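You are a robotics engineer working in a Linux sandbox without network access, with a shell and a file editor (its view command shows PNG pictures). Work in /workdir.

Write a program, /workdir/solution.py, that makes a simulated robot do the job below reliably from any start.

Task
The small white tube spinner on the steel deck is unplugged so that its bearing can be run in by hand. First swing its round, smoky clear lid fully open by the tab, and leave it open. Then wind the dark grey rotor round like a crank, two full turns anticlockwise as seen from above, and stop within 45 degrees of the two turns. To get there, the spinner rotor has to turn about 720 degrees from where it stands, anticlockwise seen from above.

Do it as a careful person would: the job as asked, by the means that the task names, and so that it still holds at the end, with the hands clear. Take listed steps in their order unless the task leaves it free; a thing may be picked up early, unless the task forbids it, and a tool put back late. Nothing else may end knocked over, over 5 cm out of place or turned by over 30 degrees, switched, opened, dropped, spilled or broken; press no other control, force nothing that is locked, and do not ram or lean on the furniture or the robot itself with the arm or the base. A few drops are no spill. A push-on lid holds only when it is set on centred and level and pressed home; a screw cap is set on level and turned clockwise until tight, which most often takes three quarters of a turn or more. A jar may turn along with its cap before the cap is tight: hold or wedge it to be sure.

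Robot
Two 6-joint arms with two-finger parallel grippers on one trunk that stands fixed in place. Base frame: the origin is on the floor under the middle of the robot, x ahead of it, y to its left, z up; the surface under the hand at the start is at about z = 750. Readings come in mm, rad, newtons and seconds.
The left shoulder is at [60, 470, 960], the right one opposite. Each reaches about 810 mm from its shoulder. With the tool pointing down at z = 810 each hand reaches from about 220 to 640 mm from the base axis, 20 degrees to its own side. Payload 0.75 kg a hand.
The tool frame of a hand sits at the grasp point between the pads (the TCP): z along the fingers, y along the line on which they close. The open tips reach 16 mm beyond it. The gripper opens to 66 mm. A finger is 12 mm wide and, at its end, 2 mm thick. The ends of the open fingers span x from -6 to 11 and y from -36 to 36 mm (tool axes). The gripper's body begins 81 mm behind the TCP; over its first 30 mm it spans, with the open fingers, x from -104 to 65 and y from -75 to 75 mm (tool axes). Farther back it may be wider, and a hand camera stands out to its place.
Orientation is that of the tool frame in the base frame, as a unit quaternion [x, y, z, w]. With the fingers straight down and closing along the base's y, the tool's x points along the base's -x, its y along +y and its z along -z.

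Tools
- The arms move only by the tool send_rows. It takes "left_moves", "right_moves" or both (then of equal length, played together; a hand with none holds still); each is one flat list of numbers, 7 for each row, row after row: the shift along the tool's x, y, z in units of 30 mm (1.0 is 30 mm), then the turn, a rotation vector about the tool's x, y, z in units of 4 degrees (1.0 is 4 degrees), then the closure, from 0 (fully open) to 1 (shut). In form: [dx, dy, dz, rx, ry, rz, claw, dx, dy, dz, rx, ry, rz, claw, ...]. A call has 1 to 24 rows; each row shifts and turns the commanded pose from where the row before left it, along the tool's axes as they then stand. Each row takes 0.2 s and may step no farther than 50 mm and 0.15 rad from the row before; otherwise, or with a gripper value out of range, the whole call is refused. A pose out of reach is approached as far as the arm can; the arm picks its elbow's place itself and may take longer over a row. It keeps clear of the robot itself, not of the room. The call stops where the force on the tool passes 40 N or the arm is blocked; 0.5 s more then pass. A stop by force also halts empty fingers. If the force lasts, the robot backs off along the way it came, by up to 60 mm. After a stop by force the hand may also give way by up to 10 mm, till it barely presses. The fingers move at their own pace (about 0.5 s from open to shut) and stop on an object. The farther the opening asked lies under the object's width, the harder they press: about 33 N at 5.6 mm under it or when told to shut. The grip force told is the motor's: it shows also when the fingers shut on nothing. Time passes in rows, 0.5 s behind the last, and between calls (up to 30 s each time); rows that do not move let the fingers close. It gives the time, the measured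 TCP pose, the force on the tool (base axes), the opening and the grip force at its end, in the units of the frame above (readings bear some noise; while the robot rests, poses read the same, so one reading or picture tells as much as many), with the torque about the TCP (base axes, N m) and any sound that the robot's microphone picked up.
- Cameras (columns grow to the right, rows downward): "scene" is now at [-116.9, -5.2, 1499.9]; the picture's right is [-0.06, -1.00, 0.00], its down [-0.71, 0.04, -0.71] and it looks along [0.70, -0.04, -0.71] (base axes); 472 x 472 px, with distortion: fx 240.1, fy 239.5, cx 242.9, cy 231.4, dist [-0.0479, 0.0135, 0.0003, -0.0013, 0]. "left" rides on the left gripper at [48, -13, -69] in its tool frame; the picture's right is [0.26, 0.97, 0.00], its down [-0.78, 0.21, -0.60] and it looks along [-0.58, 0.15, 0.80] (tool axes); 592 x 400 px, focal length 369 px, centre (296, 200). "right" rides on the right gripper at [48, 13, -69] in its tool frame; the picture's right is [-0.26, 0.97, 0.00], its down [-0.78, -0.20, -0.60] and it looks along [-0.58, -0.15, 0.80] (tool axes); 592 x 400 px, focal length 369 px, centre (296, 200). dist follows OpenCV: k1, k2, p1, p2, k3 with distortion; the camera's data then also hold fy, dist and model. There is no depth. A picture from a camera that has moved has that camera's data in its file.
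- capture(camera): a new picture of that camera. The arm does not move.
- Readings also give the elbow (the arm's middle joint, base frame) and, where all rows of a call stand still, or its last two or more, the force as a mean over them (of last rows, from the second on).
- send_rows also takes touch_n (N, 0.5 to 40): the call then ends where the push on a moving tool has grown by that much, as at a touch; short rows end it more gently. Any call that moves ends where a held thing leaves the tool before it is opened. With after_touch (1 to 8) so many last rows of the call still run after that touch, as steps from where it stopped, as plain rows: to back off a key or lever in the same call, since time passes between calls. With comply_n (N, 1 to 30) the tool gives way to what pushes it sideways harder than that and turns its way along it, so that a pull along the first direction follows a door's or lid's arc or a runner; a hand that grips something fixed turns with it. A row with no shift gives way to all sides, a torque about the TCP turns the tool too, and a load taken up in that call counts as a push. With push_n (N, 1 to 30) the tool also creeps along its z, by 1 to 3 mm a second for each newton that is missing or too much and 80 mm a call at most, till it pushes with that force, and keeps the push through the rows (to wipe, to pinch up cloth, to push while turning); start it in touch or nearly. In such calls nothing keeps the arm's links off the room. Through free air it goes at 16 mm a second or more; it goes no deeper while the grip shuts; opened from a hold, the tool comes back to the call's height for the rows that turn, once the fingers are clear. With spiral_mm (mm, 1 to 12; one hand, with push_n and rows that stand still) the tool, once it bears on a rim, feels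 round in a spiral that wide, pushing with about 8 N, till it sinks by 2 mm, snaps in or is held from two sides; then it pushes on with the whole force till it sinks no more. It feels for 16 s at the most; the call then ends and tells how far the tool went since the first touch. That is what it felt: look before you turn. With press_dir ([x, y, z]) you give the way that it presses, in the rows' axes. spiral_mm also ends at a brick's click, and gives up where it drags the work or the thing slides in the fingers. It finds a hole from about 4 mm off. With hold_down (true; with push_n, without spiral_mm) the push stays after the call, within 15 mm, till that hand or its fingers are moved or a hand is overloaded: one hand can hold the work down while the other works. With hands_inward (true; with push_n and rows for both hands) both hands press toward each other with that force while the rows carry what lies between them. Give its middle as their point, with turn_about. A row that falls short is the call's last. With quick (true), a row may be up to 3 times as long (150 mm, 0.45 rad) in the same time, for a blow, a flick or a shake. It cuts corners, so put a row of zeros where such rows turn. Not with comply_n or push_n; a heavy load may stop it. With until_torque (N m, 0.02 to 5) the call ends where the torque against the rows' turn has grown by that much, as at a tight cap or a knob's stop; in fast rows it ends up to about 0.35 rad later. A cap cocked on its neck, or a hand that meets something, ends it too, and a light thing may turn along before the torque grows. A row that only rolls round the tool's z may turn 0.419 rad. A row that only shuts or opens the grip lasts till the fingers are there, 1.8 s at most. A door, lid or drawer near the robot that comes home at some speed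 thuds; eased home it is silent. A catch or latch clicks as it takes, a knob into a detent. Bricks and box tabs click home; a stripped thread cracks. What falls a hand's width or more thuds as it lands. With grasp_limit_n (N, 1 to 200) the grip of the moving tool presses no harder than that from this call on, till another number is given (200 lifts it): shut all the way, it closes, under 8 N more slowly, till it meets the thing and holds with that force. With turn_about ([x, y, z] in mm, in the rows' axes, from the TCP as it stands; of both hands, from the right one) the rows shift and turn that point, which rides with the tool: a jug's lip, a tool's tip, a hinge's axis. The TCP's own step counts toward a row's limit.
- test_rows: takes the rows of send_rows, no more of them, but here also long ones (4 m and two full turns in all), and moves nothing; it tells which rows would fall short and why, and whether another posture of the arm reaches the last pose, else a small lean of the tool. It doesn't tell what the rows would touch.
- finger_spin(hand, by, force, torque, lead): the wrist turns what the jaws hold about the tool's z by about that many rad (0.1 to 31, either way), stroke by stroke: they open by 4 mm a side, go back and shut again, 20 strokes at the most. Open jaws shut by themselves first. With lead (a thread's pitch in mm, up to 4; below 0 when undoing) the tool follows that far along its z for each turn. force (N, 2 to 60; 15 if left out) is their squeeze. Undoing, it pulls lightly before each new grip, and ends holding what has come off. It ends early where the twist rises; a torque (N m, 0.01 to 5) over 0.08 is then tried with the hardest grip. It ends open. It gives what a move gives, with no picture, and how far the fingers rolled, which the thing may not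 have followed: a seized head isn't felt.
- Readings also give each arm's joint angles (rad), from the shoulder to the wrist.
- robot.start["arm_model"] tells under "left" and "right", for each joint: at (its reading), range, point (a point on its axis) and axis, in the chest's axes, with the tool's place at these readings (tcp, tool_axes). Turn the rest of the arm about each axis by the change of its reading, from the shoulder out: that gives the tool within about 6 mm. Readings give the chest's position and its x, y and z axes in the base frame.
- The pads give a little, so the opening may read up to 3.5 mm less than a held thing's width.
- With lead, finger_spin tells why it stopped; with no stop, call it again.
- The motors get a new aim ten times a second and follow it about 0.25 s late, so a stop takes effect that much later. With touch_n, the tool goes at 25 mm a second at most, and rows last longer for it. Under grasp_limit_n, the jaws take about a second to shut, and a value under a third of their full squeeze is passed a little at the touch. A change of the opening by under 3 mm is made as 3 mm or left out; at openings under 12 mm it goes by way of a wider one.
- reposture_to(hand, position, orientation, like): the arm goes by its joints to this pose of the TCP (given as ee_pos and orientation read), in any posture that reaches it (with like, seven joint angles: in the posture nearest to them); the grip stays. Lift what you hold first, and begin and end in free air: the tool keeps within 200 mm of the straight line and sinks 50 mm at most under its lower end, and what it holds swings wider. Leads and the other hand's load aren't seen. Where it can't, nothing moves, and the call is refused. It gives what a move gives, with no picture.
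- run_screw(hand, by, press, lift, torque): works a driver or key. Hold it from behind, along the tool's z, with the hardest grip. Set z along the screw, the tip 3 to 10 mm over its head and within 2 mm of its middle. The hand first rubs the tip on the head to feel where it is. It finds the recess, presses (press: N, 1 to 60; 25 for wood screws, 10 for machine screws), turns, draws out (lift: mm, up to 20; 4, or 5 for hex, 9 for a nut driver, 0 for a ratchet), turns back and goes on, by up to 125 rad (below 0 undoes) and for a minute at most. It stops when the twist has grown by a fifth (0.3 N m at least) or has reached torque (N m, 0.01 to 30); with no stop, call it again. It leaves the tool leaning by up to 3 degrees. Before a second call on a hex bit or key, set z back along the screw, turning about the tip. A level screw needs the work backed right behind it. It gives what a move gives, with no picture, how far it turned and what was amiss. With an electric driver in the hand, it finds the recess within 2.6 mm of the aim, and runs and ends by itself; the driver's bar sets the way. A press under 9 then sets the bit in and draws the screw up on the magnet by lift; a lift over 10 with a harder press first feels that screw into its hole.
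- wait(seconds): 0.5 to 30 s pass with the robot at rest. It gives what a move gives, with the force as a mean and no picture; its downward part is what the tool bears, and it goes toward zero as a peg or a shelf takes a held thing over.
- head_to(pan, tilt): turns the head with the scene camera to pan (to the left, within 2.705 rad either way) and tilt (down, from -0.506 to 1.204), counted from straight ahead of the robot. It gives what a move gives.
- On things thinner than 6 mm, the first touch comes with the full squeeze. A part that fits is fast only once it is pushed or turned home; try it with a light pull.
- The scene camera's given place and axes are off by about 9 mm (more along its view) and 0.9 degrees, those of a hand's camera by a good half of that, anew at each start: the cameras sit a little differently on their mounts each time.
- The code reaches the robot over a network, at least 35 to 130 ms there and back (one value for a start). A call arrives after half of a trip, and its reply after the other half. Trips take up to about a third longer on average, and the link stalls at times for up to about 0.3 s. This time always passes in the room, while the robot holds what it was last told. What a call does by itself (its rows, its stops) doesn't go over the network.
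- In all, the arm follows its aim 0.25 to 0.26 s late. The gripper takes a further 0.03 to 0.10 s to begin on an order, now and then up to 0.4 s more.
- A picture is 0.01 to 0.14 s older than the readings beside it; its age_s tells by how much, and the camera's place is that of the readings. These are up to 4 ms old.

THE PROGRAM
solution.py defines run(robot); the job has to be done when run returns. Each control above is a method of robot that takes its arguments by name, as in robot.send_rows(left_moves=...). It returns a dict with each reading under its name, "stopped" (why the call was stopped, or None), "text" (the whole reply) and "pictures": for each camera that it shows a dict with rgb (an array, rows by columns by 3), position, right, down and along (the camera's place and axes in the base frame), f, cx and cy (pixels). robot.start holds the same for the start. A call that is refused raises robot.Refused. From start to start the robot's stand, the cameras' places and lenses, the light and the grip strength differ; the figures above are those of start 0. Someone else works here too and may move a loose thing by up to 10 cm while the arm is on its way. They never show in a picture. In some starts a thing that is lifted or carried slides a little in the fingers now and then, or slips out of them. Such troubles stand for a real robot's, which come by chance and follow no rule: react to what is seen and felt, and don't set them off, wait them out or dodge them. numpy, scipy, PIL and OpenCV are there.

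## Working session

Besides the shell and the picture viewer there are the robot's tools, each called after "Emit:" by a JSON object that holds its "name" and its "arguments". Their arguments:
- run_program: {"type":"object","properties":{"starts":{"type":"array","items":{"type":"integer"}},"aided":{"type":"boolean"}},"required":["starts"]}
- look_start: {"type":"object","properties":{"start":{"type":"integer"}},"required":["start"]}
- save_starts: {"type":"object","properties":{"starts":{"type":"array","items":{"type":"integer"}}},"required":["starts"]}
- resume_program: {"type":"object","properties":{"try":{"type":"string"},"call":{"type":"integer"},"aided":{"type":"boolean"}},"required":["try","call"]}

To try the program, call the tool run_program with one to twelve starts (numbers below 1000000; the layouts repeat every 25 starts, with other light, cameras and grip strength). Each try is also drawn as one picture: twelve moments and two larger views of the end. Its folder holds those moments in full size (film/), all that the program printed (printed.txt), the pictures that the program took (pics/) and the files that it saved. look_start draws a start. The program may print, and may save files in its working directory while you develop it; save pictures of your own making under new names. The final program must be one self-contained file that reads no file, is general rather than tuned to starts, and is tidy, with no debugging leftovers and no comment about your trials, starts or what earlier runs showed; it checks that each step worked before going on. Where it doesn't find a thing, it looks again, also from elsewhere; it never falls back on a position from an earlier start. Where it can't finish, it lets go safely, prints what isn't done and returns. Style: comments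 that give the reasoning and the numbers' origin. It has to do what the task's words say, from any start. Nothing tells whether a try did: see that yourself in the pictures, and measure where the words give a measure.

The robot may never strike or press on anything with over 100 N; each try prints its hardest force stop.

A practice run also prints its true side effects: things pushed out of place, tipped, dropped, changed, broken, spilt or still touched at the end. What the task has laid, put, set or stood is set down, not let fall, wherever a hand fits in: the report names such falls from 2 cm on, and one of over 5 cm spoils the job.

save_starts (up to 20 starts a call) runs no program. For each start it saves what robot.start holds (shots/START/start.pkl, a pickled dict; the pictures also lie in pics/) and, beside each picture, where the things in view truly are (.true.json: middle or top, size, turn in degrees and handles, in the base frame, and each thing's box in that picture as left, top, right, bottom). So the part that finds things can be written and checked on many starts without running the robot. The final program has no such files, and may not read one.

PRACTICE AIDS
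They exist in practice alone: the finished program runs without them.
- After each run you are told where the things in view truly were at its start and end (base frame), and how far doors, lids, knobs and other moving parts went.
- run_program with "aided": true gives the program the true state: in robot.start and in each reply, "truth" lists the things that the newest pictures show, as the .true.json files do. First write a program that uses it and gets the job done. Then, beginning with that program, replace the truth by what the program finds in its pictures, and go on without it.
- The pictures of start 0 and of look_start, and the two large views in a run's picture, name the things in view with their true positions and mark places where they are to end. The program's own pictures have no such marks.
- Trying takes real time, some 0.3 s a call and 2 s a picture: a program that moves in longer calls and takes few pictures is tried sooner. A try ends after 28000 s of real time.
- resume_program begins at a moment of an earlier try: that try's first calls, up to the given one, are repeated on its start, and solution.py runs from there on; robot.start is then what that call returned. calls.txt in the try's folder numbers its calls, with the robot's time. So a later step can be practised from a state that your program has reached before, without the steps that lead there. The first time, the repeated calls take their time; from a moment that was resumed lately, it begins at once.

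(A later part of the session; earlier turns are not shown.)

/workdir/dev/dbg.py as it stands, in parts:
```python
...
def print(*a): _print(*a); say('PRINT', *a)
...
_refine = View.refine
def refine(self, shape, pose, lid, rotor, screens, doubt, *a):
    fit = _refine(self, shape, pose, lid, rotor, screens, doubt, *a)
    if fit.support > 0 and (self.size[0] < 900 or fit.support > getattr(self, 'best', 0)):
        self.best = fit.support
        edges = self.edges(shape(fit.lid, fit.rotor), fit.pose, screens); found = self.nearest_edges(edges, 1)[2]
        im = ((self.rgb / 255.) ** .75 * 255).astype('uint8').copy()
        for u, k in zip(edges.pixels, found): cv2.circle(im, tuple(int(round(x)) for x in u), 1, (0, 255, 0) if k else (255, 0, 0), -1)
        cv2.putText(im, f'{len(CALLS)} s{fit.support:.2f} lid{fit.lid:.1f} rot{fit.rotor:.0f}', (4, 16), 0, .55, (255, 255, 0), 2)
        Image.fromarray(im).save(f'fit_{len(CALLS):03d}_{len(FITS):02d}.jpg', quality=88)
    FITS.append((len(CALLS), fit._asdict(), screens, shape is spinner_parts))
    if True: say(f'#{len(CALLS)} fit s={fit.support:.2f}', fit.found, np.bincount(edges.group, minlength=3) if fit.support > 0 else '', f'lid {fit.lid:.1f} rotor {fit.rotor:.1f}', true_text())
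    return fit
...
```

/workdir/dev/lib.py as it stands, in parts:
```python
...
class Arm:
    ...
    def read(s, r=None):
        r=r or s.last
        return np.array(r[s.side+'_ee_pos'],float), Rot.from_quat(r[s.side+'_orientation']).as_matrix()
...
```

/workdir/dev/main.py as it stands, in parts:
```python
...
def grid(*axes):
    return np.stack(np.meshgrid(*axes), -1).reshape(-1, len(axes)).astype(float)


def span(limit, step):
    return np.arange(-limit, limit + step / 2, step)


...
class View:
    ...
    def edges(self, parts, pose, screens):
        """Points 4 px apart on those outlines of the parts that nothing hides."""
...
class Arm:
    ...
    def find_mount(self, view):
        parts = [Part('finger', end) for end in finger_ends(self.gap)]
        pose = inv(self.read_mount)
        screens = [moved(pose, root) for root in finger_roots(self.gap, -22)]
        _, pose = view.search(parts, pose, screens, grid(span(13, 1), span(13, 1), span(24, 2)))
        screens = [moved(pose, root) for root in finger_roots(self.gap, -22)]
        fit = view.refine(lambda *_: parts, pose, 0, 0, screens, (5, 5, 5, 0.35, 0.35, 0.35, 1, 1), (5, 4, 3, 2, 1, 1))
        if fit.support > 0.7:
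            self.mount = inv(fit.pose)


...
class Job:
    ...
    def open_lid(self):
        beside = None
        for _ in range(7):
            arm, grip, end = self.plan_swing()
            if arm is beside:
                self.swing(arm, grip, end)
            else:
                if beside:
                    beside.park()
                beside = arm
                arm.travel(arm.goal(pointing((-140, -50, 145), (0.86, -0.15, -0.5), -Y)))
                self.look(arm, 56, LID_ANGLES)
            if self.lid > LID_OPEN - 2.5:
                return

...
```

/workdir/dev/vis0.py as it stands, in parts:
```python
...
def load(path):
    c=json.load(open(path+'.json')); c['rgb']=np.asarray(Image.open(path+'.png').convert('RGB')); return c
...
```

```bash
cd /workdir/dev && sed -i 's/pointing((-140, -50, 145), (0.86, -0.15, -0.5), -Y)/pointing((-140, -50, 145), (0.85, -0.25, -0.4), (0, -1, 0.5))/' main.py t_plan.py && python3 t_plan.py | grep -v "crank\|hover\|back\| end \|eye" | cut -c1-200 && cat main.py dbg.py > ../solution.py && python3 - <<'E'
import pickle
from main import *
for i in range(25):
    class R: start=pickle.load(open(f'/workdir/shots/{i}/start.pkl','rb'))
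    job=Job(R); print(i,[None if a.mount is None else (a.mount[:3,3]-a.read_mount[:3,3]).round(1).tolist() for a in job.arms])
E
```

```text
(500, 0)
 swing left [  0.97  -0.26   0.   -13.84 -79.47  60.  ] 100
  look left [ 1.31  0.6   1.44 -1.38  0.92 -2.32] stretch 491 path [[-220.0, 260.0, 258.0], [-156.0, 220.0, 227.0], [-112.0, 153.0, 205.0], [-102.0, 58.0, 181.0], [-140.0, -50.0, 145.0]]
  grip left [ 1.13  1.13  1.01 -2.    1.   -2.45] stretch 557 path [[-140.0, -50.0, 145.0], [-103.0, -63.0, 128.0], [-70.0, -73.0, 108.0], [-40.0, -78.0, 85.0], [-14.0, -79.0, 60.0]]
(450, 50)
 swing left [  1.     0.09   0.   -13.81 -72.44  60.  ] 100
  look left [ 1.39  0.42  1.75 -1.44  0.96 -2.15] stretch 433 path [[-170.0, 210.0, 258.0], [-123.0, 184.0, 220.0], [-91.0, 130.0, 197.0], [-92.0, 47.0, 177.0], [-140.0, -50.0, 145.0]]
  grip left [ 1.24  1.1   1.09 -1.72  1.37 -2.52] stretch 547 path [[-140.0, -50.0, 145.0], [-104.0, -67.0, 129.0], [-70.0, -77.0, 110.0], [-40.0, -79.0, 86.0], [-14.0, -72.0, 60.0]]
(450, 100)
 swing left [  1.     0.09   0.   -13.81 -72.44  60.  ] 100
  look left [ 1.37  0.3   1.96 -1.51  0.94 -2.04] stretch 384 path [[-170.0, 160.0, 258.0], [-127.0, 148.0, 217.0], [-96.0, 108.0, 194.0], [-95.0, 37.0, 176.0], [-140.0, -50.0, 145.0]]
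  grip left [ 1.2   0.96  1.39 -1.77  1.37 -2.34] stretch 501 path [[-140.0, -50.0, 145.0], [-104.0, -65.0, 130.0], [-70.0, -74.0, 110.0], [-40.0, -76.0, 87.0], [-14.0, -72.0, 60.0]]
(520, -30)
 swing right [  1.     0.09   0.   -13.81 -72.44  60.  ] 70
  look right [ 1.25  0.53  1.55 -1.21  1.34 -0.07] stretch 471 path [[-240.0, -230.0, 258.0], [-197.0, -212.0, 222.0], [-161.0, -177.0, 194.0], [-139.0, -123.0, 171.0], [-140.0, -50.0, 145.0]]
  grip right [ 0.96  0.82  1.72 -2.18  1.2   1.09] stretch 437 path [[-140.0, -50.0, 145.0], [-95.0, -60.0, 134.0], [-60.0, -66.0, 118.0], [-32.0, -69.0, 93.0], [-14.0, -72.0, 60.0]]
 swing left [  1.     0.09   0.   -13.81 -72.44  60.  ] 100
  look left [ 1.29  0.71  1.24 -1.31  0.92 -2.44] stretch 525 path [[-240.0, 290.0, 258.0], [-169.0, 240.0, 231.0], [-119.0, 162.0, 209.0], [-106.0, 61.0, 184.0], [-140.0, -50.0, 145.0]]
  grip left [ 1.05  0.73  1.4  -1.77  1.12 -1.33] stretch 499 path [[-140.0, -50.0, 145.0], [-102.0, -19.0, 145.0], [-69.0, 12.0, 147.0], [-39.0, 43.0, 151.0], [-14.0, 73.0, 155.0]]
(550, -60)
 swing right [  1.     0.09   0.   -13.81 -72.44  60.  ] 70
  look right [ 1.17  0.49  1.64 -1.26  1.26 -0.06] stretch 454 path [[-270.0, -200.0, 258.0], [-221.0, -191.0, 220.0], [-179.0, -165.0, 193.0], [-149.0, -118.0, 171.0], [-140.0, -50.0, 145.0]]
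  grip right [ 0.86  0.81  1.75 -2.28  1.17  1.14] stretch 432 path [[-140.0, -50.0, 145.0], [-95.0, -60.0, 135.0], [-59.0, -66.0, 119.0], [-32.0, -70.0, 94.0], [-14.0, -72.0, 60.0]]
 swing left [  1.     0.09   0.   -13.81 -72.44  60.  ] 100
  look left [ 1.25  0.86  0.96 -1.22  0.92 -2.61] stretch 563 path [[-270.0, 320.0, 258.0], [-189.0, 256.0, 238.0], [-132.0, 168.0, 215.0], [-113.0, 61.0, 186.0], [-140.0, -50.0, 145.0]]
  grip left [ 1.03  0.87  1.13 -1.72  1.08 -1.48] stretch 540 path [[-140.0, -50.0, 145.0], [-102.0, -19.0, 145.0], [-69.0, 12.0, 147.0], [-39.0, 43.0, 151.0], [-14.0, 73.0, 155.0]]
(450, 200)
 swing left [  1.     0.09   0.   -13.81 -72.44  60.  ] 100
  look left [ 1.3   0.04  2.34 -1.66  0.89 -1.88] stretch 290 path [[-170.0, 60.0, 258.0], [-133.0, 76.0, 212.0], [-103.0, 62.0, 192.0], [-99.0, 14.0, 176.0], [-140.0, -50.0, 145.0]]
  grip left [ 1.11  0.78  1.85 -1.9   1.39 -2.06] stretch 411 path [[-140.0, -50.0, 145.0], [-104.0, -62.0, 132.0], [-70.0, -71.0, 114.0], [-39.0, -74.0, 89.0], [-14.0, -72.0, 60.0]]
(380, -50)
 swing left [  0.97  -0.26   0.   -13.84 -79.47  60.  ] 100
  look left [ 1.56  0.71  1.24 -1.26  1.16 -2.36] stretch 525 path [[-100.0, 310.0, 258.0], [-56.0, 249.0, 230.0], [-39.0, 162.0, 205.0], [-64.0, 56.0, 179.0], [-140.0, -50.0, 145.0]]
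  grip left [ 1.37  1.17  0.92 -1.82  1.17 -2.57] stretch 566 path [[-140.0, -50.0, 145.0], [-105.0, -63.0, 127.0], [-72.0, -72.0, 107.0], [-41.0, -78.0, 84.0], [-14.0, -79.0, 60.0]]
(600, 0)
 swing right [  1.     0.09   0.   -13.81 -72.44  60.  ] 40
  look right [ 1.12  0.72  1.22 -1.22  1.28 -0.26] stretch 528 path [[-320.0, -260.0, 258.0], [-253.0, -232.0, 230.0], [-196.0, -188.0, 204.0], [-156.0, -126.0, 177.0], [-140.0, -50.0, 145.0]]
  grip right [ 0.86  0.98  1.34 -2.18  1.02  0.93] stretch 509 path [[-140.0, -50.0, 145.0], [-96.0, -60.0, 135.0], [-60.0, -66.0, 119.0], [-33.0, -70.0, 94.0], [-14.0, -72.0, 60.0]]
 swing left [  1.     0.     0.   -14.   -73.05  60.  ] 100
  look left [ 1.12  0.71  1.23 -1.34  0.77 -2.49] stretch 526 path [[-320.0, 260.0, 258.0], [-233.0, 217.0, 232.0], [-165.0, 149.0, 212.0], [-130.0, 56.0, 187.0], [-140.0, -50.0, 145.0]]
  grip left [ 0.97  1.08  0.83 -1.8   1.01 -2.04] stretch 576 path [[-140.0, -50.0, 145.0], [-103.0, -43.0, 142.0], [-70.0, -32.0, 140.0], [-40.0, -19.0, 139.0], [-14.0, -4.0, 138.0]]
the rotor is out of reach
0 [[-3.3, -6.1, 8.1], [-0.4, -5.7, 8.4]]
1 [[5.7, -1.2, -13.2], [-4.0, -1.1, 0.7]]
2 [[-2.4, 0.5, 8.0], [-2.9, -1.1, 1.6]]
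3 [[0.7, 0.3, 5.6], [7.3, 2.3, -8.1]]
4 [[4.1, -1.4, -5.4], [-4.5, 0.1, 1.6]]
5 [[-3.1, -0.1, 7.0], [-3.7, -1.0, 6.1]]
6 [[2.2, 0.5, -5.7], [2.7, -1.3, 4.0]]
7 [[5.3, 0.5, -7.5], [-3.2, 1.2, 9.6]]
8 [[6.8, 5.3, -6.2], [-3.4, -3.5, 9.6]]
9 [[1.8, 0.7, 1.1], [-1.7, -0.8, 8.9]]
10 [[-7.1, 3.0, 1.0], [-8.1, -1.6, 13.1]]
11 [[3.4, -3.0, 1.7], [-4.5, -1.1, 7.0]]
12 [[1.4, -2.5, -2.1], [6.8, 3.4, -3.2]]
13 [[3.0, -1.1, 0.8], [3.3, 2.4, -5.3]]
14 [[2.6, 4.5, -8.7], [-0.6, 2.7, 3.6]]
15 [[-2.0, -0.3, 7.8], [-0.3, 3.0, -4.6]]
16 [[-4.5, -1.9, -1.0], [-3.3, -2.7, 10.0]]
17 [[-14.3, -0.9, 8.4], [-6.3, 9.8, 1.6]]
18 [[-1.7, -1.1, 0.5], [0.1, -3.7, 0.8]]
19 [[3.9, -2.8, 0.2], [-0.7, -3.9, 3.4]]
20 [[1.4, 1.3, 5.9], [3.0, 3.2, -5.2]]
21 [[-2.6, 2.7, -2.3], [-1.3, 0.5, 1.3]]
22 [[-2.4, 2.5, 7.6], [-1.6, 4.0, -4.6]]
23 [[2.2, -1.0, -4.6], [-6.4, 1.6, 1.5]]
24 [[11.0, -0.2, -12.0], [-2.4, 3.3, -4.5]]
```

Emit:
{"name": "run_program", "arguments": {"starts": [0,2], "aided": true}}

```text
start 0: the program ran to its end; ended at 6 s after 4 calls; force stops 0; side effects: none; picture: runs/007_start0/film.png
truly, at the start (base frame, mm): spinner lid middle [500.0, -3.0, 861.0], turned to -0.0 degrees (shut 0.0, open 105.0); spinner rotor middle [500.0, 0.0, 825.0], turned to 0.0 degrees (shut 0.0, open 360.0); tube spinner plug middle [440.0, 250.0, 769.0], turned -84.0 degrees; tube spinner cord middle [450.0, 160.0, 764.0]; spin button middle [540.0, -98.0, 819.0], slid to -0.0 (shut 0.0, open 3.0); tube spinner middle [500.0, -25.0, 781.0], turned -90.0 degrees; mixer start button middle [590.0, 370.0, 807.0], slid to -0.0 (shut 0.0, open 3.0); tube cap middle [616.0, -162.0, 797.0], turned -112.0 degrees
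truly, at the end (base frame, mm): spinner lid middle [500.0, -3.0, 861.0], turned to -0.0 degrees (shut 0.0, open 105.0); spinner rotor middle [500.0, 0.0, 825.0], turned to 0.0 degrees (shut 0.0, open 360.0); tube spinner plug middle [440.0, 250.0, 769.0], turned -84.0 degrees; tube spinner cord middle [450.0, 160.0, 764.0]; mixer start button middle [590.0, 370.0, 807.0], slid to -0.0 (shut 0.0, open 3.0); mixer platform hood middle [586.0, 481.0, 872.0], turned to -0.0 degrees (shut 0.0, open 140.0); tube spinner middle [500.0, -25.0, 781.0], turned -90.0 degrees; tube cap middle [607.0, -353.0, 797.0], turned -120.0 degrees; tube cap middle [620.0, -251.0, 797.0], turned -75.0 degrees; tube cap middle [616.0, -162.0, 797.0], turned -112.0 degrees
truly, parts that move: spinner lid turns from 0 (shut) to 105 (open) degrees: -0 at the start, -0 to -0 on the way, -0 at the end; spinner rotor turns from 0 (shut) to 360 (open) degrees: 0 at the start, 0 to 0 on the way, 0 at the end; spin button slides from 0 (shut) to 3 (open) mm: -0 at the start, -0 to -0 on the way, -0 at the end; mixer start button slides from 0 (shut) to 3 (open) mm: -0 at the start, -0 to -0 on the way, -0 at the end; mixer platform hood turns from 0 (shut) to 140 (open) degrees: -0 at the start, -0 to -0 on the way, -0 at the end
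Traceback (most recent call last):
  File "solution.py", line 702, in run
    _run(Spy(robot))
    ~~~~^^^^^^^^^^^^
  File "solution.py", line 633, in run
    job.survey()
    ~~~~~~~~~~^^
  File "solution.py", line 463, in survey
    fit = find_in_scene(view, lid, self.rotor)
  File "solution.py", line 263, in find_in_scene
    return max((view.refine(spinner_parts, pose, lid, rotor, [], doubt, (4, 3, 2, 1.5, 1.5)) for _, pose in tries[:5]),
  File "solution.py", line 263, in <genexpr>
    return max((view.refine(spinner_parts, pose, lid, rotor, [], doubt, (4, 3, 2, 1.5, 1.5)) for _, pose in tries[:5]),
                ~~~~~~~~~~~^^^^^^^^^^^^^^^^^^^^^^^^^^^^^^^^^^^^^^^^^^^^^^^^^^^^^^^^^^^^^^^^^
  File "solution.py", line 682, in refine
    if True: say(f'#{len(CALLS)} fit s={fit.support:.2f}', fit.found, np.bincount(edges.group, minlength=3) if fit.support > 0 else '', f'lid {fit.lid:.1f} rotor {fit.rotor:.1f}', true_text())
                                                                                  ^^^^^
UnboundLocalError: cannot access local variable 'edges' where it is not associated with a value

start 2: the program ran to its end; ended at 7 s after 4 calls; force stops 0; side effects: none; picture: runs/007_start2/film.png
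truly, at the start (base frame, mm): spinner lid middle [450.0, 47.0, 861.0], turned to -0.0 degrees (shut 0.0, open 105.0); spinner rotor middle [450.0, 50.0, 825.0], turned to 0.0 degrees (shut 0.0, open 360.0); spin button middle [490.0, -48.0, 819.0], slid to -0.0 (shut 0.0, open 3.0); tube spinner middle [450.0, 25.0, 781.0], turned -90.0 degrees; tube cap middle [566.0, -112.0, 797.0], turned -112.0 degrees; tube spinner plug middle [390.0, 300.0, 769.0], turned -84.0 degrees; tube spinner cord middle [400.0, 210.0, 764.0]; sample tube middle [566.0, -112.0, 775.0], turned -112.0 degrees; tube cap middle [570.0, -201.0, 797.0], turned -75.0 degrees; tube cap middle [603.0, -128.0, 797.0], turned -90.0 degrees; tube cap middle [620.0, -109.0, 797.0], turned -88.0 degrees; vortexer mode dial middle [632.0, 42.0, 817.0], turned to 0.0 degrees (shut 0.0, open 90.0); sample tube middle [570.0, -201.0, 775.0], turned -75.0 degrees; sample tube middle [603.0, -128.0, 775.0], turned -90.0 degrees; tube cap middle [621.0, -145.0, 797.0], turned -101.0 degrees; tube cap middle [622.0, -163.0, 797.0], turned -64.0 degrees
truly, at the end (base frame, mm): spinner lid middle [450.0, 47.0, 861.0], turned to -0.0 degrees (shut 0.0, open 105.0); spinner rotor middle [450.0, 50.0, 825.0], turned to 0.0 degrees (shut 0.0, open 360.0); tube spinner plug middle [390.0, 300.0, 769.0], turned -84.0 degrees; tube spinner cord middle [400.0, 210.0, 764.0]; tube cap middle [557.0, -303.0, 797.0], turned -120.0 degrees; tube cap middle [570.0, -201.0, 797.0], turned -75.0 degrees; mixer start button middle [540.0, 420.0, 807.0], slid to -0.0 (shut 0.0, open 3.0); sample tube middle [557.0, -303.0, 775.0], turned -120.0 degrees; tube spinner middle [450.0, 25.0, 781.0], turned -90.0 degrees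; sample tube middle [570.0, -201.0, 775.0], turned -75.0 degrees; mixer platform hood middle [536.0, 531.0, 872.0], turned to -0.0 degrees (shut 0.0, open 140.0); tube cap middle [611.0, -308.0, 797.0], turned -83.0 degrees; tube rack middle [580.0, -350.0, 763.0], turned -95.0 degrees; tube cap middle [624.0, -199.0, 797.0], turned -77.0 degrees; tube cap middle [603.0, -397.0, 797.0], turned -96.0 degrees; expired sample tube middle [611.0, -308.0, 775.0], turned -83.0 degrees
truly, parts that move: spinner lid turns from 0 (shut) to 105 (open) degrees: -0 at the start, -0 to -0 on the way, -0 at the end; spinner rotor turns from 0 (shut) to 360 (open) degrees: 0 at the start, 0 to 0 on the way, 0 at the end; spin button slides from 0 (shut) to 3 (open) mm: -0 at the start, -0 to -0 on the way, -0 at the end; vortexer mode dial turns from 0 (shut) to 90 (open) degrees: 0 at the start, 0 to 0 on the way, 0 at the end; mixer start button slides from 0 (shut) to 3 (open) mm: -0 at the start, -0 to -0 on the way, -0 at the end; mixer platform hood turns from 0 (shut) to 140 (open) degrees: -0 at the start, -0 to -0 on the way, -0 at the end
Traceback (most recent call last):
  File "solution.py", line 702, in run
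    _run(Spy(robot))
    ~~~~^^^^^^^^^^^^
  File "solution.py", line 633, in run
    job.survey()
    ~~~~~~~~~~^^
  File "solution.py", line 463, in survey
    fit = find_in_scene(view, lid, self.rotor)
  File "solution.py", line 263, in find_in_scene
    return max((view.refine(spinner_parts, pose, lid, rotor, [], doubt, (4, 3, 2, 1.5, 1.5)) for _, pose in tries[:5]),
  File "solution.py", line 263, in <genexpr>
    return max((view.refine(spinner_parts, pose, lid, rotor, [], doubt, (4, 3, 2, 1.5, 1.5)) for _, pose in tries[:5]),
                ~~~~~~~~~~~^^^^^^^^^^^^^^^^^^^^^^^^^^^^^^^^^^^^^^^^^^^^^^^^^^^^^^^^^^^^^^^^^
  File "solution.py", line 682, in refine
    if True: say(f'#{len(CALLS)} fit s={fit.support:.2f}', fit.found, np.bincount(edges.group, minlength=3) if fit.support > 0 else '', f'lid {fit.lid:.1f} rotor {fit.rotor:.1f}', true_text())
                                                                                  ^^^^^
UnboundLocalError: cannot access local variable 'edges' where it is not associated with a value
```

```bash
cd /workdir/dev && python3 - <<'E'
d=open('dbg.py').read()
d=d.replace("    fit = _refine(self, shape, pose, lid, rotor, screens, doubt, *a)\n","    fit = _refine(self, shape, pose, lid, rotor, screens, doubt, *a); edges = self.edges(shape(fit.lid, fit.rotor), fit.pose, screens)\n")
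open('dbg.py','w').write(d)
s=open('main.py').read()
s=s.replace("grid(span(13, 1), span(13, 1), span(24, 2))","grid(span(16, 1), span(16, 1), span(32, 2))")
open('main.py','w').write(s)
E
cat main.py dbg.py > ../solution.py
```

```text
(no output)
```

Emit:
{"name": "run_program", "arguments": {"starts": [0,2], "aided": true}}

```text
start 0: the program ran to its end; ended at 349 s after 221 calls; force stops 0; side effects: none; picture: runs/008_start0/film.png
truly, at the start (base frame, mm): spinner lid middle [500.0, -3.0, 861.0], turned to -0.0 degrees (shut 0.0, open 105.0); spinner rotor middle [500.0, 0.0, 825.0], turned to 0.0 degrees (shut 0.0, open 360.0); tube spinner plug middle [440.0, 250.0, 769.0], turned -84.0 degrees; tube spinner cord middle [450.0, 160.0, 764.0]; spin button middle [540.0, -98.0, 819.0], slid to -0.0 (shut 0.0, open 3.0); tube spinner middle [500.0, -25.0, 781.0], turned -90.0 degrees; mixer start button middle [590.0, 370.0, 807.0], slid to -0.0 (shut 0.0, open 3.0); tube cap middle [616.0, -162.0, 797.0], turned -112.0 degrees
truly, at the end (base frame, mm): spinner lid middle [495.0, 132.0, 873.0], turned to 105.0 degrees (shut 0.0, open 105.0); spinner rotor middle [499.0, 2.0, 825.0], turned to 715.5 degrees (shut 0.0, open 360.0); tube spinner plug middle [440.0, 250.0, 769.0], turned -84.0 degrees; tube spinner cord middle [446.0, 161.0, 764.0]; spin button middle [542.0, -95.0, 819.0], slid to -0.0 (shut 0.0, open 3.0); mixer platform hood middle [586.0, 481.0, 872.0], turned to -0.0 degrees (shut 0.0, open 140.0); tube spinner middle [500.0, -23.0, 781.0], turned -88.0 degrees; tube cap middle [607.0, -353.0, 797.0], turned -120.0 degrees; tube cap middle [620.0, -251.0, 797.0], turned -75.0 degrees; tube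 cap middle [616.0, -162.0, 797.0], turned -112.0 degrees
truly, parts that move: spinner lid turns from 0 (shut) to 105 (open) degrees: -0 at the start, -0 to 105 on the way, 105 at the end; spinner rotor turns from 0 (shut) to 360 (open) degrees: 0 at the start, 0 to 715.5 on the way, 715.5 at the end; spin button slides from 0 (shut) to 3 (open) mm: -0 at the start, -0 to -0 on the way, -0 at the end; mixer start button slides from 0 (shut) to 3 (open) mm: -0 at the start, -0 to -0 on the way, -0 at the end; mixer platform hood turns from 0 (shut) to 140 (open) degrees: -0 at the start, -0 to -0 on the way, -0 at the end; vortexer mode dial turns from 0 (shut) to 90 (open) degrees: 0 at the start, 0 to 0 on the way, 0 at the end; vortexer cup slides from 0 (shut) to 3 (open) mm: -0 at the start, -0 to -0 on the way, -0 at the end; mixer platform slides from -5 (shut) to 5 (open) mm: 0 at the start, 0 to 0 on the way, 0 at the end
Backing off: the rotor is not to be seen.
Backing off: the rotor is not to be seen.
Backing off: the rotor is not to be seen.
Done: lid at 107 degrees, rotor wound by 717 degrees.

start 2: the program ran to its end; ended at 270 s after 170 calls; force stops 0; side effects: none; picture: runs/008_start2/film.png
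truly, at the start (base frame, mm): spinner lid middle [450.0, 47.0, 861.0], turned to -0.0 degrees (shut 0.0, open 105.0); spinner rotor middle [450.0, 50.0, 825.0], turned to 0.0 degrees (shut 0.0, open 360.0); spin button middle [490.0, -48.0, 819.0], slid to -0.0 (shut 0.0, open 3.0); tube spinner middle [450.0, 25.0, 781.0], turned -90.0 degrees; tube cap middle [566.0, -112.0, 797.0], turned -112.0 degrees; tube spinner plug middle [390.0, 300.0, 769.0], turned -84.0 degrees; tube spinner cord middle [400.0, 210.0, 764.0]; sample tube middle [566.0, -112.0, 775.0], turned -112.0 degrees; tube cap middle [570.0, -201.0, 797.0], turned -75.0 degrees; tube cap middle [603.0, -128.0, 797.0], turned -90.0 degrees; tube cap middle [620.0, -109.0, 797.0], turned -88.0 degrees; vortexer mode dial middle [632.0, 42.0, 817.0], turned to 0.0 degrees (shut 0.0, open 90.0); sample tube middle [570.0, -201.0, 775.0], turned -75.0 degrees; sample tube middle [603.0, -128.0, 775.0], turned -90.0 degrees; tube cap middle [621.0, -145.0, 797.0], turned -101.0 degrees; tube cap middle [622.0, -163.0, 797.0], turned -64.0 degrees
truly, at the end (base frame, mm): spinner lid middle [450.0, 180.0, 873.0], turned to 105.0 degrees (shut 0.0, open 105.0); spinner rotor middle [450.0, 50.0, 825.0], turned to 718.3 degrees (shut 0.0, open 360.0); tube spinner plug middle [390.0, 300.0, 769.0], turned -84.0 degrees; tube spinner cord middle [400.0, 210.0, 764.0]; tube cap middle [557.0, -303.0, 797.0], turned -120.0 degrees; tube cap middle [570.0, -201.0, 797.0], turned -75.0 degrees; sample tube middle [557.0, -303.0, 775.0], turned -120.0 degrees; tube spinner middle [450.0, 25.0, 781.0], turned -90.0 degrees; sample tube middle [570.0, -201.0, 775.0], turned -75.0 degrees; mixer platform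 hood middle [536.0, 531.0, 872.0], turned to -0.0 degrees (shut 0.0, open 140.0); tube cap middle [611.0, -308.0, 797.0], turned -83.0 degrees; tube rack middle [580.0, -350.0, 763.0], turned -95.0 degrees; tube cap middle [603.0, -128.0, 797.0], turned -90.0 degrees; tube cap middle [624.0, -199.0, 797.0], turned -77.0 degrees; tube cap middle [603.0, -397.0, 797.0], turned -96.0 degrees; expired sample tube middle [611.0, -308.0, 775.0], turned -83.0 degrees
truly, parts that move: spinner lid turns from 0 (shut) to 105 (open) degrees: -0 at the start, -0 to 105 on the way, 105 at the end; spinner rotor turns from 0 (shut) to 360 (open) degrees: 0 at the start, 0 to 718.3 on the way, 718.3 at the end; spin button slides from 0 (shut) to 3 (open) mm: -0 at the start, -0 to -0 on the way, -0 at the end; vortexer mode dial turns from 0 (shut) to 90 (open) degrees: 0 at the start, 0 to 0 on the way, 0 at the end; mixer start button slides from 0 (shut) to 3 (open) mm: -0 at the start, -0 to -0 on the way, -0 at the end; mixer platform hood turns from 0 (shut) to 140 (open) degrees: -0 at the start, -0 to -0 on the way, -0 at the end; vortexer cup slides from 0 (shut) to 3 (open) mm: -0 at the start, -0 to -0 on the way, -0 at the end; mixer platform slides from -5 (shut) to 5 (open) mm: 0 at the start, 0 to 0 on the way, 0 at the end
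Backing off: the rotor is not to be seen.
Done: lid at 105 degrees, rotor wound by 718 degrees.
```

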